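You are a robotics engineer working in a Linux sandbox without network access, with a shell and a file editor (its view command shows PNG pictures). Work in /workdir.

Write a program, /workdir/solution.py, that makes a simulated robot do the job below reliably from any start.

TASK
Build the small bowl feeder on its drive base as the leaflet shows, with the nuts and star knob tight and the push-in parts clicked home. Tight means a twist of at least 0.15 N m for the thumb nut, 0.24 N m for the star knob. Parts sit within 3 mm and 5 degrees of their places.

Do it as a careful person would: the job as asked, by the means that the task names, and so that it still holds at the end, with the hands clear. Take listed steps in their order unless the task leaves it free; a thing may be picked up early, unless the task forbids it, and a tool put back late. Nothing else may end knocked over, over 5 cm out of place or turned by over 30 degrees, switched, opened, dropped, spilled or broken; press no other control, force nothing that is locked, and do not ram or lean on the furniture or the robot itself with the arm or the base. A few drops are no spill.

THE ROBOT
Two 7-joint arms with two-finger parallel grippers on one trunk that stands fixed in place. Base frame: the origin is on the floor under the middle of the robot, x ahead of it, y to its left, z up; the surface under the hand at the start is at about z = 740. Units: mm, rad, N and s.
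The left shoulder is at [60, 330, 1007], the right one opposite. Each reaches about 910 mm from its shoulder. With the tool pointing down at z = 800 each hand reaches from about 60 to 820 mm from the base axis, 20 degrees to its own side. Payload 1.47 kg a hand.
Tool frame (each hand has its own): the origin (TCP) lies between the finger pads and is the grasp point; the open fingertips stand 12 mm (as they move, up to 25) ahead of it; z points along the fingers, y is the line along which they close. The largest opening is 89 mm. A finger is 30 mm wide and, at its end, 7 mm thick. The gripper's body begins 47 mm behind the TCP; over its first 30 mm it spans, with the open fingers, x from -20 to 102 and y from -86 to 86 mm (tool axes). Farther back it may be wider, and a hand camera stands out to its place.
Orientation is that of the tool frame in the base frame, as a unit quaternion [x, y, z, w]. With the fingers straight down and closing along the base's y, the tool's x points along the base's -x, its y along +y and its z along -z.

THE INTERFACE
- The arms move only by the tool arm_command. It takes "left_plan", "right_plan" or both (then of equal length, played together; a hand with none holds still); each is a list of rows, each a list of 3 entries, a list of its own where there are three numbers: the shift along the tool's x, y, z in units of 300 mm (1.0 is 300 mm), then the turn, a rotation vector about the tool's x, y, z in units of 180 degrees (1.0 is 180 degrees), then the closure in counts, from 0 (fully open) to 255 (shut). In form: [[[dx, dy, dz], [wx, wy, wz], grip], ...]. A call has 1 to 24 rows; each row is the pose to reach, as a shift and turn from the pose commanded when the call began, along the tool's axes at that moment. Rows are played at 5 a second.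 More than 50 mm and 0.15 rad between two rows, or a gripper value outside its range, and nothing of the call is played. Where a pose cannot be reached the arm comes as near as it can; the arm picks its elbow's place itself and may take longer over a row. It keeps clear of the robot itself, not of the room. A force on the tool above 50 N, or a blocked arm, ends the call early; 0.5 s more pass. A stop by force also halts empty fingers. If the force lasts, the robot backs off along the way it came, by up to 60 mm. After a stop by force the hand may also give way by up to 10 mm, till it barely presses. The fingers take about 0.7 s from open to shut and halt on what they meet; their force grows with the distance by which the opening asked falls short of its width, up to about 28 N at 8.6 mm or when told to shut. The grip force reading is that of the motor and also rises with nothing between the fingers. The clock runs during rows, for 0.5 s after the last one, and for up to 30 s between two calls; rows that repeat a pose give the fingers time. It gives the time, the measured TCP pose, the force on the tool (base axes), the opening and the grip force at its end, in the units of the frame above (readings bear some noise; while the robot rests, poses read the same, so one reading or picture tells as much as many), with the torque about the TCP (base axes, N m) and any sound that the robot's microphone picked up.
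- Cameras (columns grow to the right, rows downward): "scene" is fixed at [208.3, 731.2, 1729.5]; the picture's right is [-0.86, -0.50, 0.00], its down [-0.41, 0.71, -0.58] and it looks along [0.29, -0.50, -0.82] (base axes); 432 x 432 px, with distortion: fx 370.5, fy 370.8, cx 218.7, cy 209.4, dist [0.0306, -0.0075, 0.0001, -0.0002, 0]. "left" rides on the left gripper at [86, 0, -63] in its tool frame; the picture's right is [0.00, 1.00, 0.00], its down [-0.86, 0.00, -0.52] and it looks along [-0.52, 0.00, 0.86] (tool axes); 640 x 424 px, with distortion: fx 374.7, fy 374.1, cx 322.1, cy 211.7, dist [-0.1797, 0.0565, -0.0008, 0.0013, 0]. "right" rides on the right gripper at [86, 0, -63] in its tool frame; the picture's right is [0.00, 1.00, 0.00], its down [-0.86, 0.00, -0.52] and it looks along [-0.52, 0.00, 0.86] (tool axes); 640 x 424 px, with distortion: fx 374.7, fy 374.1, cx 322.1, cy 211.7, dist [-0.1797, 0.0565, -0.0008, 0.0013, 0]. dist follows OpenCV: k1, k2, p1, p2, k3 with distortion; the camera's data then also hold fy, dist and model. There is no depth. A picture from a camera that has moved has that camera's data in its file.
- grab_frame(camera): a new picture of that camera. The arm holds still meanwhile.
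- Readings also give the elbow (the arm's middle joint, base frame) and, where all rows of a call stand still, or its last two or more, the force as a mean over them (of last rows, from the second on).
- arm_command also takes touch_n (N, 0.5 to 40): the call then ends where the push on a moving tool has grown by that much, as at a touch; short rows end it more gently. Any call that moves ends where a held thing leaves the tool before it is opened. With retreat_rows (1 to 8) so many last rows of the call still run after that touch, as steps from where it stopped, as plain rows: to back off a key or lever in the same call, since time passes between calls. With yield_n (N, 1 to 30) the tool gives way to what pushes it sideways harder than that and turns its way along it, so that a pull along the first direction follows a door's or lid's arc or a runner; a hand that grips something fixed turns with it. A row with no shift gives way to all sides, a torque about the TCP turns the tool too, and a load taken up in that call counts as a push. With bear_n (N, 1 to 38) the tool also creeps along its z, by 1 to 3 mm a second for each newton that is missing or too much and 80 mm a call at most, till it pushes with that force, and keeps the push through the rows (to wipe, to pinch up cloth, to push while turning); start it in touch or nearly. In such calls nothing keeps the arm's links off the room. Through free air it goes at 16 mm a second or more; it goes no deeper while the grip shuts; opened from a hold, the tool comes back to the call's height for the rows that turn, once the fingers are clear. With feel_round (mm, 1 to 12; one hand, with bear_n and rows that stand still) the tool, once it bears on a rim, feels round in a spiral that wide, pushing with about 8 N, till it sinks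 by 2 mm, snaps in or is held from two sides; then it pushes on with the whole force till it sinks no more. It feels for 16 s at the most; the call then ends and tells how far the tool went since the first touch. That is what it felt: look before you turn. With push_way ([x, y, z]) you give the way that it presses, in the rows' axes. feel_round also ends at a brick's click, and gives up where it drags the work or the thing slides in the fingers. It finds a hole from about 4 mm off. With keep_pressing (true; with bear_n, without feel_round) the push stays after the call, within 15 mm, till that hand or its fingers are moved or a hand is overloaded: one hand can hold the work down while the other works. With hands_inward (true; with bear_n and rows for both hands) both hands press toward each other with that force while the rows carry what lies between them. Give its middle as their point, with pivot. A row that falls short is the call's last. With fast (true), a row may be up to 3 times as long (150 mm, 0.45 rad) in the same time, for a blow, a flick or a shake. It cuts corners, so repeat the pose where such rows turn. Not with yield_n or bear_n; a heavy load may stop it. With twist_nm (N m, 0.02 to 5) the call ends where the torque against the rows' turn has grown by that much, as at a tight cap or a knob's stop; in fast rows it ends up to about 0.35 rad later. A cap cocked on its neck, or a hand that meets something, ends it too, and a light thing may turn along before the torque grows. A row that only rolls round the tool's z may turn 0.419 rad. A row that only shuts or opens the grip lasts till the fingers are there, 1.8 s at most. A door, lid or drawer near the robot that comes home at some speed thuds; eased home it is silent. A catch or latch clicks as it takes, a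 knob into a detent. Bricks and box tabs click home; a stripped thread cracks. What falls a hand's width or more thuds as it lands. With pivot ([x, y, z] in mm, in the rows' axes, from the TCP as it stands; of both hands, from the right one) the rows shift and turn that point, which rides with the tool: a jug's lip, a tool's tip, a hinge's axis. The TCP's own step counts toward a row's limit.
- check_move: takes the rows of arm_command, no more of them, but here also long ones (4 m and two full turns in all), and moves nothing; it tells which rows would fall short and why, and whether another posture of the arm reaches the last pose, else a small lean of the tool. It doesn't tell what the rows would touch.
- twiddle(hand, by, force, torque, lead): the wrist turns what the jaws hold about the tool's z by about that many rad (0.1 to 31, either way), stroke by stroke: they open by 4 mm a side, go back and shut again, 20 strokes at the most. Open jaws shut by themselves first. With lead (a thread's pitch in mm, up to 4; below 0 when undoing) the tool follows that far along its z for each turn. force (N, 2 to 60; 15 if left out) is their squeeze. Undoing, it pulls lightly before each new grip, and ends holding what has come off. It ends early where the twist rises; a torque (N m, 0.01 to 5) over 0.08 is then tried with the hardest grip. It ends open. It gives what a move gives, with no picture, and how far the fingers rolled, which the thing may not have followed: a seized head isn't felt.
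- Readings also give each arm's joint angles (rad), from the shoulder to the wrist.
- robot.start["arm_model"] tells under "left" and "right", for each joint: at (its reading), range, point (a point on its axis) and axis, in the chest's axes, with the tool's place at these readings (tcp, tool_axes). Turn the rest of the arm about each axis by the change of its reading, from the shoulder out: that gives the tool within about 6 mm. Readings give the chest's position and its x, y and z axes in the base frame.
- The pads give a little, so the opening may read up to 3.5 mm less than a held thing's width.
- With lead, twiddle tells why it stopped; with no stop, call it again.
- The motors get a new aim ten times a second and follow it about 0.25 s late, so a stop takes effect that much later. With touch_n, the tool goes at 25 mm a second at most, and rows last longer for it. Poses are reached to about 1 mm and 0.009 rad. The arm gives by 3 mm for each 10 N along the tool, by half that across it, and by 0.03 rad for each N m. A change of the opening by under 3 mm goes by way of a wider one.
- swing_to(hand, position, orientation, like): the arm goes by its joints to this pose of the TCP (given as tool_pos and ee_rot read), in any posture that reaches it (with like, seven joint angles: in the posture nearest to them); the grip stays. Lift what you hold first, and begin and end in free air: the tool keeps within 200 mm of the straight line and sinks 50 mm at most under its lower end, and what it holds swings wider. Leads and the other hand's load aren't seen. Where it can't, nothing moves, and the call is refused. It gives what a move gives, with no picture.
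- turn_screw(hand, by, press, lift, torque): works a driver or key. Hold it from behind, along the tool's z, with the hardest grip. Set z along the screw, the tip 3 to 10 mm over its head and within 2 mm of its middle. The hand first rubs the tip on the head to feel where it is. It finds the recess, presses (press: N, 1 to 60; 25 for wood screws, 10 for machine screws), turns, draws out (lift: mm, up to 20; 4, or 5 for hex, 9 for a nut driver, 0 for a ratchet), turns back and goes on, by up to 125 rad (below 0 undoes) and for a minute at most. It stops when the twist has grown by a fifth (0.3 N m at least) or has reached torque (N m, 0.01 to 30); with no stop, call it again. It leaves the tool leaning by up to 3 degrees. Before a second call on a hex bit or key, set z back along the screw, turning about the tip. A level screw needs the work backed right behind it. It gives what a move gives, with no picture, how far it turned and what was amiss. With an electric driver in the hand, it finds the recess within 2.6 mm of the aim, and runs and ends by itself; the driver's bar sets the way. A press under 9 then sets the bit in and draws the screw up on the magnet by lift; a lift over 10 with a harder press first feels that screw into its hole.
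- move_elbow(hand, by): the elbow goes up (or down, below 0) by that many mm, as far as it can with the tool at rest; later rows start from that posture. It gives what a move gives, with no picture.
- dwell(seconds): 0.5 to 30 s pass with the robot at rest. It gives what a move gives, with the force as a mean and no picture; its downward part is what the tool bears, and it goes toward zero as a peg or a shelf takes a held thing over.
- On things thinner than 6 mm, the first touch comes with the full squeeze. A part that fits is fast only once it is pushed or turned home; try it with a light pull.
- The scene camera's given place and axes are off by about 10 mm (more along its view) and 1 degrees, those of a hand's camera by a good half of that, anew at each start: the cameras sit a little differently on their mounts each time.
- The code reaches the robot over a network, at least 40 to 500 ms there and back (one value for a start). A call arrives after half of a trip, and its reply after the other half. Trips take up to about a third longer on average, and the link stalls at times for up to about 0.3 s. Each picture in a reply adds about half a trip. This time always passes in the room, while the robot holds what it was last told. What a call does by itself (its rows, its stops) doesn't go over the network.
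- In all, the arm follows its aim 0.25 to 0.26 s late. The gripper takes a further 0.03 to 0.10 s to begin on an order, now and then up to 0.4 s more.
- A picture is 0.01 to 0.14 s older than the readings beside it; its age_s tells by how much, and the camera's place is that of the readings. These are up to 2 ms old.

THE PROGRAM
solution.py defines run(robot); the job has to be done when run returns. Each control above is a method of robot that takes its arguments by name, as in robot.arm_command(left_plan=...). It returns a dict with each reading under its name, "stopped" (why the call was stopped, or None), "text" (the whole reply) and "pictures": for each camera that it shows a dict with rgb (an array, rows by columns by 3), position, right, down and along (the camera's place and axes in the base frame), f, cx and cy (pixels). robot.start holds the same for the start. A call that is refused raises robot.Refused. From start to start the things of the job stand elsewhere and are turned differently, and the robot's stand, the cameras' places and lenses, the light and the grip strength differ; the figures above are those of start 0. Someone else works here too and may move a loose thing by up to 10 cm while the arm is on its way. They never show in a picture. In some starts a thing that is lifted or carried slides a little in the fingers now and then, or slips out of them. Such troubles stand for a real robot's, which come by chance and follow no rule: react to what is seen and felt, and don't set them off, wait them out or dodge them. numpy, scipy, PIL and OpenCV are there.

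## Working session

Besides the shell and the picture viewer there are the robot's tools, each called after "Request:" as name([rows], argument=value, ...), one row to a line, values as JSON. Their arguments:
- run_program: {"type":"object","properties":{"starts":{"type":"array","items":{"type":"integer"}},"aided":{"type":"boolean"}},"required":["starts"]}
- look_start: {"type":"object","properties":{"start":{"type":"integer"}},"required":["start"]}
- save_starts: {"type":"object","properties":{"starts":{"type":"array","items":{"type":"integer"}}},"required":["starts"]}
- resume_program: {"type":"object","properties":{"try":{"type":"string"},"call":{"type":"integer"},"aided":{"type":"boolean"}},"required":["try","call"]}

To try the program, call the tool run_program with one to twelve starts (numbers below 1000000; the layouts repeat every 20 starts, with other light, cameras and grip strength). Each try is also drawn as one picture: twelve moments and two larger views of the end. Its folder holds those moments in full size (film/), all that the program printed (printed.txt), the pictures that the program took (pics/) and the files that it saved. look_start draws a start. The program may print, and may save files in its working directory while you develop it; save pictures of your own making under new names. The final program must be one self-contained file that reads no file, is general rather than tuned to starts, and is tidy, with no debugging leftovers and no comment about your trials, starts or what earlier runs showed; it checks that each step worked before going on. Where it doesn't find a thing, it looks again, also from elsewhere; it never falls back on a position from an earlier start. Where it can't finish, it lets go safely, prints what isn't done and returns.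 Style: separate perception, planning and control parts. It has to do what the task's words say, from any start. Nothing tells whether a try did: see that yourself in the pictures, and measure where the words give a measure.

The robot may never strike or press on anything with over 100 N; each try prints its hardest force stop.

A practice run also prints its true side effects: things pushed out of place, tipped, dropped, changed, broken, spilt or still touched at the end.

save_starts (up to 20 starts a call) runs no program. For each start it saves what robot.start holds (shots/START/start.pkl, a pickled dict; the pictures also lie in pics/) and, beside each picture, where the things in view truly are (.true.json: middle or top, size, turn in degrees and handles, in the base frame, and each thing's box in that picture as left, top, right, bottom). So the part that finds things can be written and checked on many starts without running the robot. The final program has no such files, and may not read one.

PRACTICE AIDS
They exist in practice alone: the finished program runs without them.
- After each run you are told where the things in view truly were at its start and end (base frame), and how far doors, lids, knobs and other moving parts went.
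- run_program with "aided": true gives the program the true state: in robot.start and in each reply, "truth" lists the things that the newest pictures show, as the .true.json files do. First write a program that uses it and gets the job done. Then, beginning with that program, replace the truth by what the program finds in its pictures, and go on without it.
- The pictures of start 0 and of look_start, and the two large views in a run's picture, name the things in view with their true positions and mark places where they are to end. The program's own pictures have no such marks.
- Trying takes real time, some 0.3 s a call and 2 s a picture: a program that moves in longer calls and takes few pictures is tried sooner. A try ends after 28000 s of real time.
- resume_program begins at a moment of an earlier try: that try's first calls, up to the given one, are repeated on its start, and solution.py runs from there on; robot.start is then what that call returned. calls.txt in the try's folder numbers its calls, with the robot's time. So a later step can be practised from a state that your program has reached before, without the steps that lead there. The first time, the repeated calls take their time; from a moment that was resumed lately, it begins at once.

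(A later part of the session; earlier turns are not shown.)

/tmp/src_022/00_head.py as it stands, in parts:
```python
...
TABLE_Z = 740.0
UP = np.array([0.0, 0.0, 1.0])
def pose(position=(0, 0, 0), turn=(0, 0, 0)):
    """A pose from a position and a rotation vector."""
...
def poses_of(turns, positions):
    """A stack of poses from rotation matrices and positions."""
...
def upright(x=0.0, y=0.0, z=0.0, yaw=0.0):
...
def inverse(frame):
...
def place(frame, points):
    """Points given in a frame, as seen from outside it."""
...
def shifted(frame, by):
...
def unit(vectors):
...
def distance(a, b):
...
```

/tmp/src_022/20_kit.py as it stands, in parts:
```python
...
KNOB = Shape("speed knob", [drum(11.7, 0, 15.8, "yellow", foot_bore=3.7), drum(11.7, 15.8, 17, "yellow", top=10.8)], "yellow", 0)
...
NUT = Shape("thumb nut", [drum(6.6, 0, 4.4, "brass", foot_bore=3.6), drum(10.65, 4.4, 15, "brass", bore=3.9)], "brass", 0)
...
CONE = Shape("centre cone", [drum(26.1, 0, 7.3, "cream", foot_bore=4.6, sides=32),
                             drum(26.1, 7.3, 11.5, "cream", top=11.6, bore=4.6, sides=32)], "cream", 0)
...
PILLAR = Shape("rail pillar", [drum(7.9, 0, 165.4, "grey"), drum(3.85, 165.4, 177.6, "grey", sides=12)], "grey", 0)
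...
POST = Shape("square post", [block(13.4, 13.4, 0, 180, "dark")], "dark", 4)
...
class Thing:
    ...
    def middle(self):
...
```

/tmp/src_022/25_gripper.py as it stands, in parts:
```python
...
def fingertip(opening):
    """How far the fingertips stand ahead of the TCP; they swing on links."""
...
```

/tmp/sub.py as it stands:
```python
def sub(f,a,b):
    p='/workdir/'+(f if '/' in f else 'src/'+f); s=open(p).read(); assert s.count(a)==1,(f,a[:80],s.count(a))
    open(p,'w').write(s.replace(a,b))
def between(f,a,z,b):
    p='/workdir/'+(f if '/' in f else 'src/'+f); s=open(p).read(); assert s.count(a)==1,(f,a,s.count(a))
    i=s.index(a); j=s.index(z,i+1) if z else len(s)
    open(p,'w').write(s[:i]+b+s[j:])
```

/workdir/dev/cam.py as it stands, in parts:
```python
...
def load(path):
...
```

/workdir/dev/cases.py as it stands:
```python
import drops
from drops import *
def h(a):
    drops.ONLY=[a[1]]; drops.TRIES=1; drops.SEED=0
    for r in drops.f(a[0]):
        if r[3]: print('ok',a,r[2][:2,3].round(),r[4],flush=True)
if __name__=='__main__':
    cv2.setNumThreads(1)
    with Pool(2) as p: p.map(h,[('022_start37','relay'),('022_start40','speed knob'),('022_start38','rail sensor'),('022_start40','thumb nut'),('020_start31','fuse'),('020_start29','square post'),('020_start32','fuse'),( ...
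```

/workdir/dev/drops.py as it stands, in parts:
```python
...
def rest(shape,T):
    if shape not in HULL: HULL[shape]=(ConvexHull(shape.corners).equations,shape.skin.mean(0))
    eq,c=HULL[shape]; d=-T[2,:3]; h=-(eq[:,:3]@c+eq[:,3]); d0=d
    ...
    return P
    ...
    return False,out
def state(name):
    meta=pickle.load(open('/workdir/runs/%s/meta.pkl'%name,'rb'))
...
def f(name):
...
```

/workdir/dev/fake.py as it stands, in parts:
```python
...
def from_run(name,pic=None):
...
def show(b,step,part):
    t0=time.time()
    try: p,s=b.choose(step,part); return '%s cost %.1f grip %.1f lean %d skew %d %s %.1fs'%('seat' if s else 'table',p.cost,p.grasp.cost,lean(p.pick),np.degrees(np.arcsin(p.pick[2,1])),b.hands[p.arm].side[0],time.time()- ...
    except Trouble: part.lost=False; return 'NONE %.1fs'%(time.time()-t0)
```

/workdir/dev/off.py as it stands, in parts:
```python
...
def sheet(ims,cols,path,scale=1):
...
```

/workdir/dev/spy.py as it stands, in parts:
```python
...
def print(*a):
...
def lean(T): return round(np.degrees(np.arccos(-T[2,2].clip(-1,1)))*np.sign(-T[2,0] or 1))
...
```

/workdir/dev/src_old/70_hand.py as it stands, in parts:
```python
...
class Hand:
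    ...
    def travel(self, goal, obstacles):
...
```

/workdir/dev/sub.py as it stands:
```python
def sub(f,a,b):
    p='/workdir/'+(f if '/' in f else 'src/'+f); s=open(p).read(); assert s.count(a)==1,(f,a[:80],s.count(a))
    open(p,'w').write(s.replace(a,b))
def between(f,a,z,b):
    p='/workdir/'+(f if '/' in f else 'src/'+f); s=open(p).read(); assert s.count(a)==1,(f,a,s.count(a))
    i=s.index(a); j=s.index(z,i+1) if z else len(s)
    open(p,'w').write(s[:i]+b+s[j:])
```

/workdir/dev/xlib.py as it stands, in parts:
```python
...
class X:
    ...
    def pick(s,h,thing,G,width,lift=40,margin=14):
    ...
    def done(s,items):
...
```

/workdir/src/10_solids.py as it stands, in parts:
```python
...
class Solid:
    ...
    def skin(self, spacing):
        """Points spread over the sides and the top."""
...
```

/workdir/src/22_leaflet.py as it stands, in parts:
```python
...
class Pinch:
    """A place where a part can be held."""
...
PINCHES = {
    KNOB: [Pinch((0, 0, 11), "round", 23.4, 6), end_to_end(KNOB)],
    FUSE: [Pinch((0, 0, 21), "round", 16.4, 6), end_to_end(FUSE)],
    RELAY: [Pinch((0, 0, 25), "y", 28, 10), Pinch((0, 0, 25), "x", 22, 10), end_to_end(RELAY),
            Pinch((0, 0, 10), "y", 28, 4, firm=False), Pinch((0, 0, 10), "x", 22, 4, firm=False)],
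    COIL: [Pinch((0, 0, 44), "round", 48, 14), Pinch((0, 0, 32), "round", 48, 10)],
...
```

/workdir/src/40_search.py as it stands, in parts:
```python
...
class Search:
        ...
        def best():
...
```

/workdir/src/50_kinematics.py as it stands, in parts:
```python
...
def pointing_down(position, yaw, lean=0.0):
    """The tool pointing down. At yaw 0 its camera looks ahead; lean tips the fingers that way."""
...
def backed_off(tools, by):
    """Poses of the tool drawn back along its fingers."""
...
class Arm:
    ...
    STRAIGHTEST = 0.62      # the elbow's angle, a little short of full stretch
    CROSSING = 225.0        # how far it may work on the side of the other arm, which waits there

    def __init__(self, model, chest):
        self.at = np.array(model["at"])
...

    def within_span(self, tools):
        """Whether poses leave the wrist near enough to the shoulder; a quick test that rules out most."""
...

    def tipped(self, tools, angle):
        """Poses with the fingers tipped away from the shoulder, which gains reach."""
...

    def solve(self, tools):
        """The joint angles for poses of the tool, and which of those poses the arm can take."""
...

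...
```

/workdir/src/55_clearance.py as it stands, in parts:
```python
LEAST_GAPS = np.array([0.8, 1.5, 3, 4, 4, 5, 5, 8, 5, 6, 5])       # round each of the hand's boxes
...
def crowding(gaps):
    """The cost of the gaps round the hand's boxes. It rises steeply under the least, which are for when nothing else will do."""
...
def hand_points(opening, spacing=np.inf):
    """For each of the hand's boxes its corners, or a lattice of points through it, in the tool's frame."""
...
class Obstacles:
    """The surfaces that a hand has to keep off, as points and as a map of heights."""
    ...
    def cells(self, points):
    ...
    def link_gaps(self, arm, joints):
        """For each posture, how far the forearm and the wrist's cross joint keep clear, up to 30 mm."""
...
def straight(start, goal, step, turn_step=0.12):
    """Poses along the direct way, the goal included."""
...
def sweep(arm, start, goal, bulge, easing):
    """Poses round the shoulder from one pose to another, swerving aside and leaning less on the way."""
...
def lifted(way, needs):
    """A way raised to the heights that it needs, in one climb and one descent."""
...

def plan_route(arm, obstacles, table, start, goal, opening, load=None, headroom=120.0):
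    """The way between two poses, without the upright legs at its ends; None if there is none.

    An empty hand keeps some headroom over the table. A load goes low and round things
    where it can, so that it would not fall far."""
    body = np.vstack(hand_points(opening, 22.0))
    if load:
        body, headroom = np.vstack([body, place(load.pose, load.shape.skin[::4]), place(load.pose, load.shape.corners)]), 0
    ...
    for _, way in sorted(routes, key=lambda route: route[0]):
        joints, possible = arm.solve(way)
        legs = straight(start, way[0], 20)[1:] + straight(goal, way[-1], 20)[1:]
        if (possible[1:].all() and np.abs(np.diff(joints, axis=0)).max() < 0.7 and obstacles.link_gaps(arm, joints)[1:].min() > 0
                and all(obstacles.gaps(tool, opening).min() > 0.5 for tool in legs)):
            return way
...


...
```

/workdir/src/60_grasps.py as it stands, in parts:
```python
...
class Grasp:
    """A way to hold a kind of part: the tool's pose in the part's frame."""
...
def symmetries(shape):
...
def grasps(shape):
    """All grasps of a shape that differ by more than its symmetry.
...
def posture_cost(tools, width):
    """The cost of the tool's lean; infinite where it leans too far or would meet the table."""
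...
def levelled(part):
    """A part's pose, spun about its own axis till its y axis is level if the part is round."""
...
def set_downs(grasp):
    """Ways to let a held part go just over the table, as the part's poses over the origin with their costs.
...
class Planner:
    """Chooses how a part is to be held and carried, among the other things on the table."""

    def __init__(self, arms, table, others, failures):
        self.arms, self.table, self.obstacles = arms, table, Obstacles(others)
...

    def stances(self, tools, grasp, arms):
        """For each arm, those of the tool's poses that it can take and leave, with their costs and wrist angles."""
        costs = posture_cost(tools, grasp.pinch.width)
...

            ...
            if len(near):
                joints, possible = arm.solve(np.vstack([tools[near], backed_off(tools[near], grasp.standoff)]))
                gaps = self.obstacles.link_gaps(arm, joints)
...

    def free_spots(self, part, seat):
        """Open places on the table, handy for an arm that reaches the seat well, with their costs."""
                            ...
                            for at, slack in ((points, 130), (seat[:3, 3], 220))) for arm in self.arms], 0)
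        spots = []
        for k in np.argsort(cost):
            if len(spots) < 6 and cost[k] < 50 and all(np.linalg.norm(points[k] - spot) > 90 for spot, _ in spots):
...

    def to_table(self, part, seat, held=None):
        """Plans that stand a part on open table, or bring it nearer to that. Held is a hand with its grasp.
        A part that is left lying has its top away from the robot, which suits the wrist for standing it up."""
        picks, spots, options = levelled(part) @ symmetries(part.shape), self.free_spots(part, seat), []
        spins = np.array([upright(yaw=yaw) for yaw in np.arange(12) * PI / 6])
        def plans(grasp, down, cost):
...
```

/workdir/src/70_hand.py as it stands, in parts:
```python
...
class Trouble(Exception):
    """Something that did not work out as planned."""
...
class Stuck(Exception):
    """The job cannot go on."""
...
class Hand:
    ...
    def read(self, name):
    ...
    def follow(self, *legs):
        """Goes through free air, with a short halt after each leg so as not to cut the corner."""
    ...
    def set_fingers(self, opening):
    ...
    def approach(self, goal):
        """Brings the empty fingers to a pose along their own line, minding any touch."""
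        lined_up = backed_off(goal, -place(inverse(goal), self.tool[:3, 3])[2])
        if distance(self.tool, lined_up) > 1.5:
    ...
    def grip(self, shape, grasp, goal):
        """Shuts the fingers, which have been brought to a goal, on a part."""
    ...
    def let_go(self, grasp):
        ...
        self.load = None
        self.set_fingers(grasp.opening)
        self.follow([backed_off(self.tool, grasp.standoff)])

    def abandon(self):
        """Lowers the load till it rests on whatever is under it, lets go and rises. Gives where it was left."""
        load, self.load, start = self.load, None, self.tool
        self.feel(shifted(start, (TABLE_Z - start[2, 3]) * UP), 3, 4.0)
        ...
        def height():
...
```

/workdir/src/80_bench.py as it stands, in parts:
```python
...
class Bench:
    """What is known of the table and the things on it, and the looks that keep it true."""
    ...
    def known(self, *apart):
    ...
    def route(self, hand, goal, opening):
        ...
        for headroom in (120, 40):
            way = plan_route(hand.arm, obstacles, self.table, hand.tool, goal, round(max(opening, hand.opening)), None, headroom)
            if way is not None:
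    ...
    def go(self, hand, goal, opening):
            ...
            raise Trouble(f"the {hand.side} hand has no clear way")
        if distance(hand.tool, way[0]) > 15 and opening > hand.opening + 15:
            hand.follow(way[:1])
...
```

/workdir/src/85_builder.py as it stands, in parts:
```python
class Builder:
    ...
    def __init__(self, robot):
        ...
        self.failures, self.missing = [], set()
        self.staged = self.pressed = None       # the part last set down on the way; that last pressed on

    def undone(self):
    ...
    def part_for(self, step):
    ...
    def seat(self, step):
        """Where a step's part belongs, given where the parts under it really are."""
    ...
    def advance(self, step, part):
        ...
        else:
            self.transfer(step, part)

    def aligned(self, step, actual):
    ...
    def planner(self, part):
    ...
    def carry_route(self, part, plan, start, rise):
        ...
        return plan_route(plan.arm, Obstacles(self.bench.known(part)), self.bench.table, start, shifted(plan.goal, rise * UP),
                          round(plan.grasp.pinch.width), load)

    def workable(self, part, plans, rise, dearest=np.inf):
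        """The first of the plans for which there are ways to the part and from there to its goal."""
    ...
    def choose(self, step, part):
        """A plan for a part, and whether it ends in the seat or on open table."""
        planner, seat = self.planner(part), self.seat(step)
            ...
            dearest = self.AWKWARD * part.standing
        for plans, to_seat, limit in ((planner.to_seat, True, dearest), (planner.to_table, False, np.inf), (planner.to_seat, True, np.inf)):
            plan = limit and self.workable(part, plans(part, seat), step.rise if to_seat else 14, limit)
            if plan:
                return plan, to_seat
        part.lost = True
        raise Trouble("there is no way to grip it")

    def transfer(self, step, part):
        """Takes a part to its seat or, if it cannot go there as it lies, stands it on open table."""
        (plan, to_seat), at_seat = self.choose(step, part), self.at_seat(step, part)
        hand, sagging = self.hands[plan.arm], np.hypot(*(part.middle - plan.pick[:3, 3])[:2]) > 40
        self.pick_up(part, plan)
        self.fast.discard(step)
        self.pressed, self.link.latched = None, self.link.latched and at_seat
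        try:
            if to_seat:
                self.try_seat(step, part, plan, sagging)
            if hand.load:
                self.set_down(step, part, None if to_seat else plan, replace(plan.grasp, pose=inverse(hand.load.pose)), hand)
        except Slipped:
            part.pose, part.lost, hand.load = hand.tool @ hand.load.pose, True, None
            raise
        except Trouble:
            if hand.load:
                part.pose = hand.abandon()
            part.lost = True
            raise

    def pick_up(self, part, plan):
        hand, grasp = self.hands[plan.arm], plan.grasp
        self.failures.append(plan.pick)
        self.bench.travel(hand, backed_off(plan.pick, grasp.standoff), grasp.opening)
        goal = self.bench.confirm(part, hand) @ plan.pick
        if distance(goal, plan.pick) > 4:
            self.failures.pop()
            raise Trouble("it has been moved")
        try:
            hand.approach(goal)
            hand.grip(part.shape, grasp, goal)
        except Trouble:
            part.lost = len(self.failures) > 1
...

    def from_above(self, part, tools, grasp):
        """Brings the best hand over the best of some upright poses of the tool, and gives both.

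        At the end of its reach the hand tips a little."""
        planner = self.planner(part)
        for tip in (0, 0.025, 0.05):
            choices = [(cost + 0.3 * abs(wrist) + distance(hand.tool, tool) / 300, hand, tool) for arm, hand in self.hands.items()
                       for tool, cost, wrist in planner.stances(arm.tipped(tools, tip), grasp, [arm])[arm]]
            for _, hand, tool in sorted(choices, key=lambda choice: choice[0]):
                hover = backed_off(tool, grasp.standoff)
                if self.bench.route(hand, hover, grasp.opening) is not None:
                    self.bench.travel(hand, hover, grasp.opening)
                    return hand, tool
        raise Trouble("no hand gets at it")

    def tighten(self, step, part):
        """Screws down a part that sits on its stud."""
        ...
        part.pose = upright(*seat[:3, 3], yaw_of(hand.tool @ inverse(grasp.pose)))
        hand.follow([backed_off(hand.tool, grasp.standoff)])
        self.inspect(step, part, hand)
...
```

```bash
cd /workdir/dev; cat > t22.py <<'E'
import drops
from drops import *
def chain(b,step,part):
    b.staged=None; b.failures=[]
    for n in range(2):
        pl=b.planner(part); print(part.middle,[(s.round(),round(c,1)) for s,c in pl.free_spots(part,b.seat(step))])
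        for k,p in enumerate(itertools.islice(pl.to_table(part,b.seat(step)),12)):
            P=p.goal@inverse(p.grasp.pose); print('  %.1f grip %.1f lean %d -> %d tilt %.0f drop %.1f'%(p.cost,p.grasp.cost,lean(p.pick),lean(p.goal),np.degrees(np.arccos(P[2,2])),place(P,part.shape.corners)[:,2].min()-740),b.workable(part,[p],14) is not None)
        p,s=b.choose(step,part); part.pose=rest(part.shape,p.goal@inverse(p.grasp.pose)); b.staged=part
    return True,[]
drops.chain=chain; drops.ONLY=['centre cone']; drops.TRIES=1; drops.SEED=0
drops.f('020_start34')
E
OMP_NUM_THREADS=1 python t22.py
```

```text
[ 421.02 -410.51  745.75] [(array([ 420., -352.,    0.]), np.float64(2.5)), (array([ 520., -352.,    0.]), np.float64(2.8)), (array([ 360., -612.,    0.]), np.float64(2.8)), (array([ 380., -472.,    0.]), np.float64(2.9)), (array([480., 188.,   0.]), np.float64(3.5)), (array([380., 188.,   0.]), np.float64(3.6))]
  32.9 grip 3.3 lean -60 -> 45 tilt 75 drop 13.6 True
  33.3 grip 3.3 lean -60 -> 45 tilt 75 drop 13.6 True
  33.4 grip 3.3 lean -60 -> 45 tilt 75 drop 13.6 True
  35.8 grip 3.3 lean -60 -> 45 tilt 75 drop 13.6 True
  36.1 grip 3.3 lean -60 -> 45 tilt 75 drop 13.6 False
  36.4 grip 2.4 lean 30 -> -60 tilt 90 drop 0.0 True
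  36.5 grip 2.4 lean 30 -> -60 tilt 90 drop 0.0 True
  36.7 grip 2.4 lean 30 -> -60 tilt 90 drop 0.0 True
  37.0 grip 2.4 lean 30 -> -60 tilt 90 drop 0.0 True
  37.2 grip 3.3 lean 30 -> -60 tilt 90 drop 0.0 True
  37.2 grip 3.3 lean 30 -> -60 tilt 90 drop 0.0 True
  37.5 grip 3.3 lean 30 -> -60 tilt 90 drop 0.0 True
[ 420.79 -353.37  745.75] [(array([ 420., -352.,    0.]), np.float64(2.3)), (array([ 520., -332.,    0.]), np.float64(2.7)), (array([ 360., -612.,    0.]), np.float64(3.1)), (array([ 380., -472.,    0.]), np.float64(3.1)), (array([480., 188.,   0.]), np.float64(3.2)), (array([380., 188.,   0.]), np.float64(3.3))]
  30.5 grip 3.3 lean -60 -> 45 tilt 75 drop 13.6 True
  30.9 grip 3.3 lean -60 -> 45 tilt 75 drop 13.6 True
  31.2 grip 3.3 lean -60 -> 45 tilt 75 drop 13.6 False
  31.4 grip 3.3 lean -60 -> 45 tilt 75 drop 13.6 True
  32.9 grip 3.3 lean -60 -> 45 tilt 75 drop 13.6 True
  33.3 grip 3.3 lean -60 -> 45 tilt 75 drop 13.6 True
  35.9 grip 2.4 lean -60 -> 30 tilt 90 drop 0.0 True
  36.1 grip 2.4 lean 30 -> -60 tilt 90 drop 0.0 True
  36.4 grip 2.4 lean -60 -> 30 tilt 90 drop 0.0 True
  36.4 grip 2.4 lean 30 -> -60 tilt 90 drop 0.0 True
  36.5 grip 2.4 lean 30 -> -60 tilt 90 drop 0.0 True
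  36.7 grip 3.3 lean -60 -> 30 tilt 90 drop 0.0 True
```

```bash
cd /workdir/dev; cat > t23.py <<'E'
import drops
from drops import *
from collections import Counter
IM=[]
def chain(b,step,part):
    if np.abs(part.pose[:2,3]-WANT).max()>2: return True,[]
    print(part.shape.name,part.pose[:3,:3].round(2).tolist(),part.middle)
    pl=b.planner(part); ob=pl.obstacles; picks=levelled(part)@symmetries(part.shape); why=Counter(); best=[]
    im=np.uint8(((ob.maps[0]-740)*1.2+60*(ob.maps[0]>741)).clip(0,255)); im=np.dstack([im]*3); im[ob.cells(place(part.pose,part.shape.skin))]=(255,0,0)
    c=ob.cells(part.middle[None]); im=cv2.copyMakeBorder(im,60,60,60,60,0); IM.append(cv2.resize(im[c[0][0]:c[0][0]+120,c[1][0]:c[1][0]+120][::-1,::-1],None,fx=2.5,fy=2.5,interpolation=0))
    for g in grasps(part.shape):
        tools=picks@g.pose; tools=tools[np.isfinite(posture_cost(tools,g.pinch.width))]
        for arm in b.hands:
            for tool in tools[arm.within_span(tools)] if len(tools) else []:
                if not g.possible: why['self']+=1; continue
                gaps=np.min([ob.gaps(backed_off(tool,by),g.opening) for by in (0,35,g.standoff)],0)
                if not np.isfinite(crowding(gaps)): why['room%d'%np.argmin(gaps/LEAST_GAPS)]+=1; continue
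                j,ok=arm.solve(np.array([tool,backed_off(tool,g.standoff)]))
                if not ok.all(): why['ik']+=1; continue
                sp=ob.link_gaps(arm,j); why['links' if sp.min()<=0 else 'ok']+=1; best.append((sp.min().round(),lean(tool),g.pinch.axis,len(set_downs(g)[1])))
    print(dict(why),sorted(best)[-3:])
    return True,[]
drops.chain=chain; drops.TRIES=1; drops.SEED=0
for name,p,WANT in (('022_start37','relay',(876,-365)),('022_start38','rail sensor',(709,-346)),('022_start40','thumb nut',(638,131)),('020_start35','relay',(324,233))):
    drops.ONLY=[p]; drops.f(name)
sheet(IM,4,'/workdir/v/a.png')
E
OMP_NUM_THREADS=1 python t23.py
```

```text
relay [[-0.97, -0.0, -0.26], [-0.26, 0.0, 0.97], [0.0, 1.0, -0.0]] [ 871.92 -348.11  753.75]
{'self': 12, 'room9': 28, 'room7': 4} []
rail sensor [[0.77, -0.0, 0.63], [-0.63, 0.0, 0.77], [-0.0, -1.0, 0.0]] [ 718.21 -334.45  745.75]
{'room3': 36, 'room5': 28, 'room6': 11, 'room4': 20, 'ok': 8, 'room7': 12, 'room0': 8, 'room9': 9, 'room1': 26} [(np.float64(30.0), 0, 'z', 18), (np.float64(30.0), 15, 'x', 21), (np.float64(30.0), 15, 'x', 22)]
thumb nut [[-0.95, -0.14, 0.29], [0.31, -0.67, 0.68], [0.1, 0.73, 0.67]] [639.88 136.27 749.89]
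{'room0': 608, 'room6': 6, 'room3': 70, 'room2': 2, 'room1': 41, 'room4': 80, 'ik': 16, 'room7': 8, 'room9': 8, 'room5': 8, 'room8': 4} []
relay [[-0.0, -0.15, 0.99], [-0.0, -0.99, -0.15], [1.0, -0.0, 0.0]] [341.8  229.96 750.8 ]
{'ik': 78, 'room1': 364, 'room2': 74, 'room0': 712, 'room3': 28} []
```

View /workdir/v/a.png

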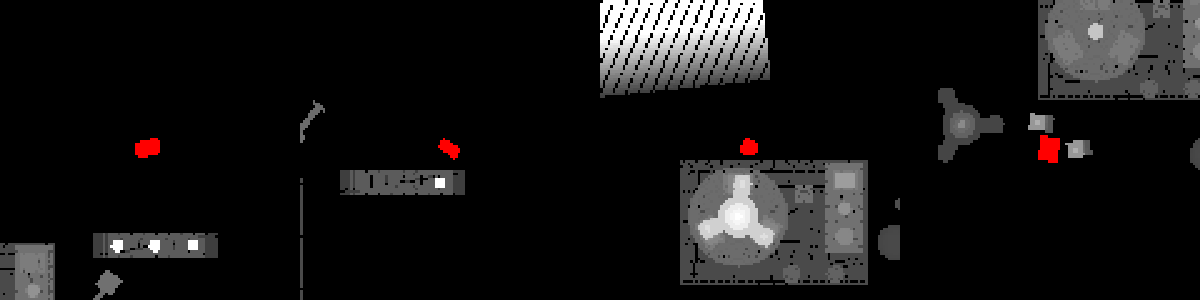

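```bash
cd /workdir/dev; cat > t22.py <<'E'
import drops
from drops import *
def chain(b,step,part):
    b.staged=None; b.failures=[]
    pl=b.planner(part); print(part.middle,[(s.round(),round(c,1)) for s,c in pl.free_spots(part,b.seat(step))])
    for k,p in enumerate(itertools.islice(pl.to_table(part,b.seat(step)),25)):
        P=p.goal@inverse(p.grasp.pose); hand=b.hands[p.arm]; hover=backed_off(p.pick,p.grasp.standoff)
        if k%3==0: print('  %.1f grip %.1f lean %d -> %d tilt %.0f'%(p.cost,p.grasp.cost,lean(p.pick),lean(p.goal),np.degrees(np.arccos(P[2,2]))),b.carry_route(part,p,p.pick,14) is not None,b.bench.route(hand,hover,p.grasp.opening) is not None,[pl.obstacles.gaps(shifted(p.pick,z*UP),12).min().round(1) for z in (0,20,40,60,80,120,160,200)])
    return True,[]
drops.chain=chain; drops.ONLY=['rail sensor']; drops.TRIES=1; drops.SEED=0
drops.f('022_start38')
E
OMP_NUM_THREADS=1 python t22.py | sed 's/np.float64//g'
```

```text
[ 718.21 -334.45  745.75] [(array([ 508., -244.,    0.]), (1.6)), (array([ 508., -344.,    0.]), (1.7)), (array([ 588., -484.,    0.]), (2.0)), (array([ 408., -224.,    0.]), (2.1)), (array([ 488., -444.,    0.]), (2.1)), (array([ 408., -324.,    0.]), (2.3))]
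  21.8 grip 3.5 lean 15 -> -60 tilt 15 True False [(7.6), (7.7), (7.7), (7.7), (7.7), (16.0), (23.0), (23.0)]
  22.9 grip 3.5 lean 15 -> -60 tilt 15 True False [(7.6), (7.7), (7.7), (7.7), (7.7), (16.0), (23.0), (23.0)]
  29.2 grip 3.5 lean 15 -> 0 tilt 75 True False [(7.6), (7.7), (7.7), (7.7), (7.7), (16.0), (23.0), (23.0)]
  29.5 grip 3.5 lean 15 -> 0 tilt 75 True False [(7.6), (7.7), (7.7), (7.7), (7.7), (16.0), (23.0), (23.0)]
  29.8 grip 3.5 lean -15 -> 0 tilt 75 True False [(7.6), (7.7), (7.7), (7.7), (7.7), (16.0), (23.0), (23.0)]
  30.2 grip 3.5 lean -15 -> 0 tilt 75 True False [(7.6), (7.7), (7.7), (7.7), (7.7), (16.0), (23.0), (23.0)]
  30.6 grip 3.5 lean -15 -> 0 tilt 75 True False [(7.6), (7.7), (7.7), (7.7), (7.7), (16.0), (23.0), (23.0)]
  30.8 grip 3.5 lean -15 -> 15 tilt 60 True False [(7.6), (7.7), (7.7), (7.7), (7.7), (16.0), (23.0), (23.0)]
  33.1 grip 4.6 lean 15 -> -60 tilt 15 True False [(3.1), (2.9), (2.8), (2.9), (3.0), (11.5), (22.7), (23.0)]
```

```bash
cd /workdir; python - <<'E'
exec(open('/workdir/dev/sub.py').read())
sub('55_clearance.py','''def plan_route(arm, obstacles, table, start, goal, opening, load=None, headroom=120.0):
    """The way between two poses, without the upright legs at its ends; None if there is none.
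''','''def plan_route(arm, obstacles, table, start, goal, openings, load=None, headroom=120.0):
    """The way between two poses, each with its opening, without the upright legs at its ends; None if there is none.
''')
sub('55_clearance.py','body = np.vstack(hand_points(opening, 22.0))\n    if load','body = np.vstack(hand_points(round(max(openings)), 22.0))\n    if load')
sub('55_clearance.py','''        legs = straight(start, way[0], 20)[1:] + straight(goal, way[-1], 20)[1:]
''','''        legs = straight(start, way[0], 20)[1:], straight(goal, way[-1], 20)[1:]
''')
sub('55_clearance.py','all(obstacles.gaps(tool, opening).min() > 0.5 for tool in legs)):','all(obstacles.gaps(tool, opening).min() > 0.5 for leg, opening in zip(legs, openings) for tool in leg)):')
sub('80_bench.py','goal, round(max(opening, hand.opening)), None, headroom)','goal, (hand.opening, opening), None, headroom)')
sub('80_bench.py','opening > hand.opening + 15:','opening > hand.opening + 5:')
sub('85_builder.py','round(plan.grasp.pinch.width), load)','(plan.grasp.pinch.width,) * 2, load)')
E
grep -n "cache" -A1 src/25_gripper.py; python dev/build.py dev/spy.py; cd dev; OMP_NUM_THREADS=1 python t22.py | sed 's/np.float64//g' | head -4
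cat > t17.py <<'E'
from fake import *
b=from_run('022_start37')
Bench.travel=lambda s,h,g,o=0:None
for step in b.steps:
    if step in b.parts: continue
    part=b.part_for(step)
    if not(step.pitch and distance(part.pose,b.seat(step))<20): print(step.shape.name,show(b,step,part),end=' | ')
    part.pose=shifted(b.seat(step),6*UP)
    if step.pitch:
        pinch=PINCHES[part.shape][0]
        grasp = Grasp(part.shape, pinch, pointing_down(pinch.point + (fingertip(pinch.width) - pinch.depth + 1.5) * UP, 0), 0)
        h,t=b.from_above(part,part.pose@symmetries(part.shape)@grasp.pose,grasp); print('tighten',h.side,np.degrees(np.arccos(-t[2,2])).round(1),end='')
    if step.clicks:
        top=(0,0,part.shape.height); grasp = Grasp(part.shape, Pinch(top, "round", 0, 0), pointing_down(top + fingertip(0) * UP, 0), 0)
        h,t=b.from_above(part,upright(*part.pose[:3, 3]) @ symmetries(KNOB) @ grasp.pose,grasp); print('press',h.side,np.degrees(np.arccos(-t[2,2])).round(1),end='')
    part.pose=b.seat(step); part.fitted=True; print()
E
OMP_NUM_THREADS=1 python t17.py
```

```text
2256 lines
[ 718.21 -334.45  745.75] [(array([ 508., -244.,    0.]), (1.6)), (array([ 508., -344.,    0.]), (1.7)), (array([ 588., -484.,    0.]), (2.0)), (array([ 408., -224.,    0.]), (2.1)), (array([ 488., -444.,    0.]), (2.1)), (array([ 408., -324.,    0.]), (2.3))]
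  21.8 grip 3.5 lean 15 -> -60 tilt 15 True False [(7.6), (7.7), (7.7), (7.7), (7.7), (16.0), (23.0), (23.0)]
  22.9 grip 3.5 lean 15 -> -60 tilt 15 True False [(7.6), (7.7), (7.7), (7.7), (7.7), (16.0), (23.0), (23.0)]
  29.2 grip 3.5 lean 15 -> 0 tilt 75 True False [(7.6), (7.7), (7.7), (7.7), (7.7), (16.0), (23.0), (23.0)]
tighten right 2.9
thumb nut seat cost 0.0 grip 0.0 lean 0 skew 0 r 0.6s | tighten left 0.0
thumb nut seat cost 0.0 grip 0.0 lean 0 skew 0 r 0.6s | tighten right 0.0
feeder bowl seat cost 2.0 grip 1.2 lean -7 skew 0 l 0.9s | 
centre cone seat cost 0.0 grip 0.0 lean 0 skew 0 r 0.7s | 
star knob seat cost 0.1 grip 0.0 lean 0 skew 0 l 0.7s | tighten left 0.0
rail pillar seat cost 0.0 grip 0.0 lean 0 skew 0 r 0.9s | press right 0.0
rail pillar seat cost 0.0 grip 0.0 lean 0 skew 0 r 0.7s | press right 0.0
feed rail seat cost 0.5 grip 0.0 lean 0 skew 0 r 1.7s | 
rail sensor seat cost 3.8 grip 1.2 lean 15 skew 0 r 1.7s | press right 0.0
square post seat cost 0.1 grip 0.0 lean 0 skew 0 r 0.7s | 
level switch seat cost 1.1 grip 0.0 lean 0 skew 0 r 1.5s | 
```

```bash
cd /workdir/dev; cat > rwhy.py <<'E'
def route_why(b,hand,goal,opening):
    arm=hand.arm; obstacles=Obstacles(b.bench.known()); start=hand.tool
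    body=np.vstack(hand_points(round(max(hand.opening,opening)),22.0))
    for easing,bulge in itertools.product((0,1),(0,130,-130)):
        way=sweep(arm,start,goal,bulge,easing); points=body@way[:,:3,:3].mT+way[:,None,:3,3]
        floor=np.maximum(obstacles.height(points,22)+22,TABLE_Z+40); way=lifted(way,way[:,2,3]+(floor-points[...,2]).max(1))
        j,ok=arm.solve(way); leg=straight(goal,way[-1],20)[1:]
        print(easing,bulge,''.join('.X'[not o] for o in ok),'z',way[[0,len(way)//2,-1],2,3].round(),goal[2,3].round(),'dq %.2f'%np.abs(np.diff(j,axis=0)).max(),'link',obstacles.link_gaps(arm,j)[1:].min().round(),'leg',min([obstacles.gaps(t,opening).min() for t in leg]+[99]),j[-1].round(2))
E
cat > t22.py <<'E'
import drops
from drops import *
exec(open('rwhy.py').read())
def chain(b,step,part):
    pl=b.planner(part); p=next(pl.to_table(part,b.seat(step))); route_why(b,b.hands[p.arm],backed_off(p.pick,p.grasp.standoff),p.grasp.opening)
    return True,[]
drops.chain=chain; drops.ONLY=['rail sensor']; drops.TRIES=1; drops.SEED=0
drops.f('022_start38')
b=from_run('022_start37'); step=[s for s in b.steps if s not in b.parts][0]; part=b.part_for(step); pinch=PINCHES[NUT][0]
grasp = Grasp(part.shape, pinch, pointing_down(pinch.point + (fingertip(pinch.width) - pinch.depth + 1.5) * UP, 0), 0)
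for arm,hand in b.hands.items():
    st=b.planner(part).stances(arm.tipped(part.pose@symmetries(NUT)@grasp.pose,0.025),grasp,[arm])[arm]; print(len(st))
    if st: route_why(b,hand,backed_off(st[0][0],50),grasp.opening)
E
OMP_NUM_THREADS=1 python t22.py | sed 's/np.float64//g'
```

```text
0 0 .............................XX z [1100.  961.  953.] 817.0 dq 0.23 link 30.0 leg 20.61393887334433 [ 0.09  1.24  0.    0.62 -0.2   1.99 -0.86]
0 130 .........................................XXX z [1100.  961.  953.] 817.0 dq 0.19 link 30.0 leg 20.61393887334433 [ 0.09  1.24  0.    0.62 -0.2   1.99 -0.86]
0 -130 ........................................XXXX z [1100.  961.  953.] 817.0 dq 0.12 link 30.0 leg 20.61393887334433 [ 0.09  1.24  0.    0.62 -0.2   1.99 -0.86]
1 0 .....................................XX z [1100.  961.  953.] 817.0 dq 0.22 link 30.0 leg 20.61393887334433 [ 0.09  1.24  0.    0.62 -0.2   1.99 -0.86]
1 130 ..................................................XX z [1100.  959.  953.] 817.0 dq 0.22 link 30.0 leg 20.61393887334433 [ 0.09  1.24  0.    0.62 -0.2   1.99 -0.86]
1 -130 .................................................XXX z [1100.  961.  953.] 817.0 dq 0.16 link 30.0 leg 20.61393887334433 [ 0.09  1.24  0.    0.62 -0.2   1.99 -0.86]
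0
0
```

```bash
cd /workdir; python - <<'E'
exec(open('/workdir/dev/sub.py').read())
between('50_kinematics.py','    def within_span(','    def solve(','''    def overreach(self, tools):
        """By how much poses would take the wrist too far from the shoulder."""
        x, y, z = np.einsum("ni,nij->jn", self.shoulder - tools[:, :3, 3], tools[:, :3, :3])
        return np.hypot(np.hypot(x, y) - np.hypot(*self.wrist[:2]), z - self.wrist[2]) - self.span

    def within_span(self, tools):
        """A quick test that rules out most of the poses that the arm cannot take."""
        return self.overreach(tools) < 2

    def tipped(self, tools, most):
        """Poses with the fingers tipped away from the shoulder as far as the arm's reach asks for, up to an angle."""
        axes = unit(np.cross(tools[:, :3, 2], tools[:, :3, 3] - self.shoulder))
        turns = Rotation.from_rotvec(axes * ((self.overreach(tools) + 1) / 220).clip(0, most)[:, None])
        return poses_of(turns.as_matrix() @ tools[:, :3, :3], tools[:, :3, 3])

    def hover(self, tool, by):
        """The pose from which the empty fingers come to another, or to which they leave it."""
        return self.tipped(backed_off(tool, by)[None], self.HOVER_TIP)[0]

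''')
sub('50_kinematics.py','''which waits there
''','''which waits there
    HOVER_TIP = 0.1
''')
sub('55_clearance.py','''        joints, possible = arm.solve(way)
        legs = straight(start, way[0], 20)[1:], straight(goal, way[-1], 20)[1:]
''','''        far, way = arm.overreach(way) > 0, arm.tipped(way, 0.0 if load else 0.35)
        joints, possible = arm.solve(way)
        legs = straight(start, way[0], 20)[1:], straight(goal, way[-1], 20)[1:]
''')
sub('55_clearance.py','''                and all(obstacles.gaps(tool, opening)''','''                and all(obstacles.gaps(tool, max(openings)).min() > 6 for tool in way[far])
                and all(obstacles.gaps(tool, opening)''')
sub('55_clearance.py','''    An empty hand keeps some headroom over the table. A load goes low and round things
    where it can, so that it would not fall far."""''','''    An empty hand keeps some headroom over the table, and tips where it would not reach so far.
    A load goes low and round things where it can, so that it would not fall far."""''')
sub('60_grasps.py','''    def stances(self, tools, grasp, arms):
        """For each arm, those of the tool's poses that it can take and leave, with their costs and wrist angles."""''','''    def stances(self, tools, grasp, arms, tip=0.0):
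        """For each arm, those of the tool's poses that it can take and, tipping so far, leave, with their costs and wrist angles."""''')
sub('60_grasps.py','backed_off(tools[near], grasp.standoff)]))','arm.tipped(backed_off(tools[near], grasp.standoff), tip)]))')
between('85_builder.py','    def from_above(','    def tighten(','''    def from_above(self, part, tools, grasp):
        """Brings the best hand over the best of some poses of the tool, as upright as its reach allows, and gives both."""
        planner = self.planner(part)
        choices = [(cost + 0.3 * abs(wrist) + distance(hand.tool, tool) / 300, hand, tool) for arm, hand in self.hands.items()
                   for tool, cost, wrist in planner.stances(arm.tipped(tools, 0.06), grasp, [arm], arm.HOVER_TIP)[arm]]
        for _, hand, tool in sorted(choices, key=lambda choice: choice[0]):
            hover = hand.arm.hover(tool, grasp.standoff)
            if self.bench.route(hand, hover, grasp.opening) is not None:
                self.bench.travel(hand, hover, grasp.opening)
                return hand, tool
        raise Trouble("no hand gets at it")

''')
s=open('/workdir/src/85_builder.py').read(); assert s.count('hand.follow([backed_off(hand.tool, grasp.standoff)])')==2
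open('/workdir/src/85_builder.py','w').write(s.replace('hand.follow([backed_off(hand.tool, grasp.standoff)])','hand.draw_back(grasp)'))
sub('70_hand.py','''        self.set_fingers(grasp.opening)
        self.follow([backed_off(self.tool, grasp.standoff)])
''','''        self.set_fingers(grasp.opening)
        self.draw_back(grasp)

    def draw_back(self, grasp):
        self.follow([self.arm.hover(self.tool, grasp.standoff)])
''')
sub('70_hand.py','lined_up = backed_off(goal, -place(inverse(goal), self.tool[:3, 3])[2])','lined_up = self.arm.hover(goal, -place(inverse(goal), self.tool[:3, 3])[2])')
E
python dev/build.py dev/spy.py; cd dev; OMP_NUM_THREADS=1 python t17.py; OMP_NUM_THREADS=1 timeout 500 python cases.py
```

```text
2268 lines
tighten right 0.0
thumb nut seat cost 0.0 grip 0.0 lean 0 skew 0 r 0.9s | tighten left 0.0
thumb nut seat cost 0.0 grip 0.0 lean 0 skew 0 r 0.9s | tighten right 0.0
feeder bowl seat cost 2.0 grip 1.2 lean -7 skew 0 l 1.4s | 
centre cone seat cost 0.0 grip 0.0 lean 0 skew 0 r 0.7s | 
star knob seat cost 0.1 grip 0.0 lean 0 skew 0 l 0.7s | tighten left 0.0
rail pillar seat cost 0.0 grip 0.0 lean 0 skew 0 r 0.9s | press right 0.0
rail pillar seat cost 0.0 grip 0.0 lean 0 skew 0 r 0.8s | press right 0.0
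feed rail seat cost 0.5 grip 0.0 lean 0 skew 0 r 2.2s | 
rail sensor seat cost 3.8 grip 1.2 lean 15 skew 0 r 2.4s | press right 0.0
square post seat cost 0.1 grip 0.0 lean 0 skew 0 r 0.9s | 
level switch seat cost 1.1 grip 0.0 lean 0 skew 0 r 1.8s | 
022_start37 relay          [ 876. -365.] tilt 90 d 811 gap 123: ['NONE'] 4s
ok ('022_start38', 'rail sensor') [ 709. -346.] ['tab 22/3.5 l15 ->t0', 'seat 0/0.0 l0']
ok ('022_start40', 'speed knob') [582. -96.] ['tab 22/0.3 l-15 ->t90', 'tab 11/1.2 l26 ->t0', 'seat 0/0.0 l0']
022_start40 thumb nut      [638. 131.] tilt 47 d 611 gap 10: ['NONE'] 28s
ok ('022_start40', 'thumb nut') [551. -69.] ['tab 24/3.7 l7 ->t0', 'seat 0/0.0 l0']
ok ('022_start40', 'thumb nut') [ 492. -402.] ['tab 8/2.4 l28 ->t0', 'seat 0/0.0 l0']
ok ('020_start29', 'square post') [ 472. -406.] ['tab 25/2.1 l0 ->t90', 'seat 11/3.4 l-21']
ok ('020_start32', 'fuse') [ 470. -472.] ['tab 28/0.3 l3 ->t93', 'tab 13/2.9 l29 ->t0', 'seat 0/0.0 l0']
ok ('020_start32', 'square post') [ 525. -543.] ['tab 25/2.1 l0 ->t90', 'seat 11/3.4 l-21']
ok ('020_start31', 'fuse') [600. -74.] ['tab 26/1.6 l15 ->t93', 'tab 24/0.0 l3 ->t79', 'tab 10/2.4 l-50 ->t0', 'seat 0/0.0 l0']
020_start34 centre cone    [ 421. -411.] tilt 180 d 369 gap 14: ['tab 33/3.3 l-60 ->t180', 'tab 31/3.3 l-60 ->t180', 'tab 31/3.3 l-60 ->t180', 'tab 31/3.3 l-60 ->t180', 'tab 31/3.3 l-60 ->t180'] 7s
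ok ('020_start35', 'star knob') [ 342. -152.] ['tab 38/3.7 l-60 ->t89', 'tab 22/3.0 l-30 ->t0', 'seat 1/0.0 l-7']
020_start35 relay          [324. 233.] tilt 90 d 299 gap 11: ['NONE'] 30s
```

```bash
cd /workdir; python - <<'E'
exec(open('/workdir/dev/sub.py').read())
between('85_builder.py','''        for plans, to_seat, limit in''','''    def pick_up(''','''        for plans, to_seat, limit in ((planner.to_seat, True, dearest), (planner.to_table, False, np.inf), (planner.to_seat, True, np.inf)):
            plan = limit and self.workable(part, plans(part, seat), step.rise if to_seat else 14, limit)
            if plan:
                return plan, to_seat
        return None, False

    def fetch(self, step, part):
        """Takes a part to its seat or, if it cannot go there as it lies, stands it on open table."""
        plan, to_seat = self.choose(step, part)
        if plan:
            self.transfer(step, part, plan, to_seat)
        elif self.beyond_grip is not part:
            self.beyond_grip, part.lost = part, True
            raise Trouble("there is no way to grip it")
        else:
            self.make_room(step, part)

    def make_room(self, step, part):
        """Moves aside the nearest of the loose parts round one that the hands cannot get at."""
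        loose = [thing for thing in self.bench.known(part) if thing.shape in PINCHES and not thing.fitted]
        for other in sorted(loose, key=lambda thing: distance(thing.pose, part.pose)):
            if distance(other.pose, part.pose) < Planner.ELBOW_ROOM:
                plan = self.workable(other, self.planner(other).to_table(other, self.seat(step), clear_of=part), 14)
                if plan:
                    return self.transfer(step, other, plan, False)
        raise Stuck(f"the hands cannot get at the {part.shape.name}")

    def transfer(self, step, part, plan, to_seat):
        hand, sagging = self.hands[plan.arm], np.hypot(*(part.middle - plan.pick[:3, 3])[:2]) > 40
        at_seat = self.at_seat(step, part)
        self.pick_up(part, plan)
        self.fast.discard(step)
        self.pressed, self.link.latched = None, self.link.latched and at_seat
        try:
            if to_seat:
                self.try_seat(step, part, plan, sagging)
            if hand.load:
                self.set_down(step, part, None if to_seat else plan, replace(plan.grasp, pose=inverse(hand.load.pose)), hand)
        except Slipped:
            part.pose, part.lost, hand.load = hand.tool @ hand.load.pose, True, None
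            raise
        except Trouble:
            if hand.load:
                part.pose = hand.abandon()
            part.lost = True
            raise

''')
sub('85_builder.py','''            self.transfer(step, part)
''','''            self.fetch(step, part)
''')
sub('85_builder.py','''        """A plan for a part, and whether it ends in the seat or on open table."""''','''        """A plan for a part, if there is one, and whether it ends in the seat or on open table."""''')
sub('85_builder.py','''        self.staged = self.pressed = None       # the part last set down on the way; that last pressed on
''','''        # The parts that were last set down on the way, pressed on, and found to offer no grip.
        self.staged = self.pressed = self.beyond_grip = None
''')
sub('60_grasps.py','''among the other things on the table."""
''','''among the other things on the table."""
    ELBOW_ROOM = 260.0      # how far from a part another may still be in the arm's way
''')
sub('60_grasps.py','def free_spots(self, part, seat):','def free_spots(self, part, seat, clear_of):')
sub('60_grasps.py','''        spots = []
''','''        if clear_of:
            cost += 99 * (np.hypot(*(points - clear_of.middle)[:, :2].T) < self.ELBOW_ROOM + 20)
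        spots = []
''')
sub('60_grasps.py','def to_table(self, part, seat, held=None):','def to_table(self, part, seat, held=None, clear_of=None):')
sub('60_grasps.py','self.free_spots(part, seat), []','self.free_spots(part, seat, clear_of), []')
sub('dev/fake.py','''    try: p,s=b.choose(step,part); return''','''    p,s=b.choose(step,part)
    if p: return''')
sub('dev/fake.py',"    except Trouble: part.lost=False; return 'NONE","    return 'NONE")
between('dev/drops.py','def chain(','def state(','''def chain(b,step,part):
    b.staged=None; b.failures=[]; b.beyond_grip=part; out=[]; old={t:t.pose for t in b.bench.things}; done=[]
    def transfer(step,q,p,s):
        out.append('%s%s %.0f/%.1f l%d'%('' if q is part else q.shape.name+':','seat' if s else 'tab',p.cost,p.grasp.cost,lean(p.pick)))
        if s: return done.append(1)
        q.pose=rest(q.shape,p.goal@inverse(p.grasp.pose)); b.staged=q
        out[-1]+=' ->t%d'%np.degrees(np.arccos(q.pose[2,2].clip(-1,1)))
    b.transfer=transfer
    for n in range(8):
        try: b.fetch(step,part)
        except Stuck: out.append('NONE'); break
        if done: break
    for t in old: t.pose=old[t]
    return bool(done),out
''')
sub('dev/drops.py','shape.skin.mean(0))','shape.skin.mean(0)*[1,1,0.9 if shape is not CONE else 0.65])')
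sub('dev/cases.py',"[('022_start37','relay'),('022_start40','speed knob'),('022_start38','rail sensor'),('022_start40','thumb nut'),('020_start31','fuse'),('020_start29','square post'),('020_start32','fuse'),('020_start32','square post'),('020_start35','relay'),('020_start34','centre cone'),('020_start35','star knob')]","[('022_start37','relay'),('020_start35','relay'),('020_start34','centre cone')]")
E
python dev/build.py dev/spy.py; cd dev; OMP_NUM_THREADS=1 timeout 500 python cases.py
```

```text
2291 lines
ok ('020_start35', 'relay') [325. 233.] ['spring pack:tab 3/0.0 l0 ->t0', 'tab 24/2.2 l7 ->t0', 'seat 0/0.0 l0']
022_start37 relay          [ 876. -365.] tilt 90 d 811 gap 123: ['rail pillar:tab 8/0.0 l-7 ->t0', 'NONE'] 87s
ok ('020_start34', 'centre cone') [ 414. -413.] ['tab 9/0.0 l26 ->t0', 'seat 0/0.0 l0']
```

```bash
cd /workdir/dev; cat > t22.py <<'E'
import drops
from drops import *
exec(open('rwhy.py').read())
def chain(b,step,part):
    for other in [t for t in b.bench.things if t.shape in (POST,PILLAR)]:
        pl=b.planner(other); print(other.shape.name,other.middle.round(),distance(other.pose,part.pose),[(s.round(),round(c,1)) for s,c in pl.free_spots(other,b.seat(step),part)])
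        for k,p in enumerate(itertools.islice(pl.to_table(other,b.seat(step),clear_of=part),25)):
            hand=b.hands[p.arm]; hover=backed_off(p.pick,p.grasp.standoff)
            if k%4==0: print('  %.1f grip %.1f lean %d -> %d'%(p.cost,p.grasp.cost,lean(p.pick),lean(p.goal)),hand.side,p.goal[:3,3].round(),b.carry_route(other,p,p.pick,14) is not None,b.bench.route(hand,hover,p.grasp.opening) is not None)
    return True,[]
drops.chain=chain; drops.ONLY=['relay']; drops.TRIES=1; drops.SEED=0
drops.f('022_start37')
E
OMP_NUM_THREADS=1 python t22.py | sed 's/np.float64//g;s/array//g'
```

```text
square post [ 715. -420.  834.] 170.676381390519 [(([ 700., -600.,    0.]), (6.8)), (([460., 500.,   0.]), (13.8)), (([840., 500.,   0.]), (19.1)), (([940., 500.,   0.]), (23.2))]
  7.3 grip 0.0 lean -7 -> -7 right [ 699. -599.  915.] True True
  7.6 grip 0.0 lean -7 -> -7 right [ 699. -600.  915.] True True
  8.0 grip 0.3 lean -7 -> -7 right [ 700. -599.  886.] True True
  8.1 grip 0.0 lean 15 -> 15 right [ 700. -597.  914.] True True
  8.3 grip 0.0 lean -15 -> -15 right [ 698. -599.  914.] True True
  8.5 grip 0.0 lean -15 -> -15 right [ 698. -601.  914.] True True
  8.6 grip 1.3 lean -7 -> -7 right [ 704. -602.  915.] True True
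rail pillar [ 715. -360.  833.] 161.64627791295302 [(([ 700., -600.,    0.]), (7.1)), (([460., 480.,   0.]), (13.3)), (([840., 500.,   0.]), (18.8)), (([940., 500.,   0.]), (22.9))]
  7.6 grip 0.0 lean -7 -> -7 right [ 699. -599.  901.] True True
  7.7 grip 0.0 lean -7 -> -7 right [ 699. -601.  901.] True True
  8.0 grip 0.3 lean 7 -> 7 right [ 700. -599.  876.] True True
  8.2 grip 0.3 lean 7 -> 7 right [ 700. -599.  876.] True True
  8.4 grip 0.0 lean 15 -> 15 right [ 700. -597.  900.] True True
  8.4 grip 0.0 lean -15 -> -15 right [ 697. -600.  900.] True True
  8.4 grip 0.0 lean 15 -> 15 right [ 700. -597.  900.] True True
rail pillar [ 715. -300.  833.] 174.1511158783124 [(([ 700., -600.,    0.]), (7.4)), (([460., 480.,   0.]), (13.1)), (([840., 500.,   0.]), (18.5)), (([940., 500.,   0.]), (22.6))]
  7.8 grip 0.0 lean -7 -> -7 right [ 699. -599.  901.] True True
  7.9 grip 0.0 lean -7 -> -7 right [ 699. -599.  901.] True True
  8.2 grip 0.0 lean 7 -> 7 right [ 700. -599.  901.] True True
  8.4 grip 0.3 lean 7 -> 7 right [ 700. -599.  876.] True True
  8.6 grip 0.0 lean -15 -> -15 right [ 697. -600.  900.] True True
  8.7 grip 0.0 lean 15 -> 15 right [ 698. -601.  900.] True True
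  8.7 grip 0.0 lean -15 -> -15 right [ 698. -601.  900.] True True
```

```bash
cd /workdir; python - <<'E'
exec(open('/workdir/dev/sub.py').read())
sub('85_builder.py','''        if plan:
            self.transfer(step, part, plan, to_seat)
''','''        if plan:
            self.beyond_grip = None
            self.transfer(step, part, plan, to_seat)
''')
E
python dev/build.py dev/spy.py; cat > dev/names.py <<'E'
# poor man's pyflakes: names used but never bound
import ast,builtins,sys
t=ast.parse(open(sys.argv[1]).read()); bound=set(dir(builtins)); used={}; attrs=set(); defs=set()
for n in ast.walk(t):
    if isinstance(n,ast.Name): (used.setdefault(n.id,n.lineno) if isinstance(n.ctx,ast.Load) else bound.add(n.id))
    elif isinstance(n,(ast.FunctionDef,ast.ClassDef)): bound.add(n.name); defs.add(n.name)
    elif isinstance(n,ast.arg): bound.add(n.arg)
    elif isinstance(n,ast.alias): bound.add((n.asname or n.name).split('.')[0]); defs.add((n.asname or n.name).split('.')[0])
    elif isinstance(n,ast.ExceptHandler) and n.name: bound.add(n.name)
    elif isinstance(n,ast.Attribute): attrs.add(n.attr)
print('unbound',{k:v for k,v in used.items() if k not in bound}); print('unused',[d for d in defs if d not in used and d not in attrs and not d.startswith('__')])
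E
python dev/names.py solution.py
```

```text
2292 lines
unbound {}
unused ['json', 'field']
```

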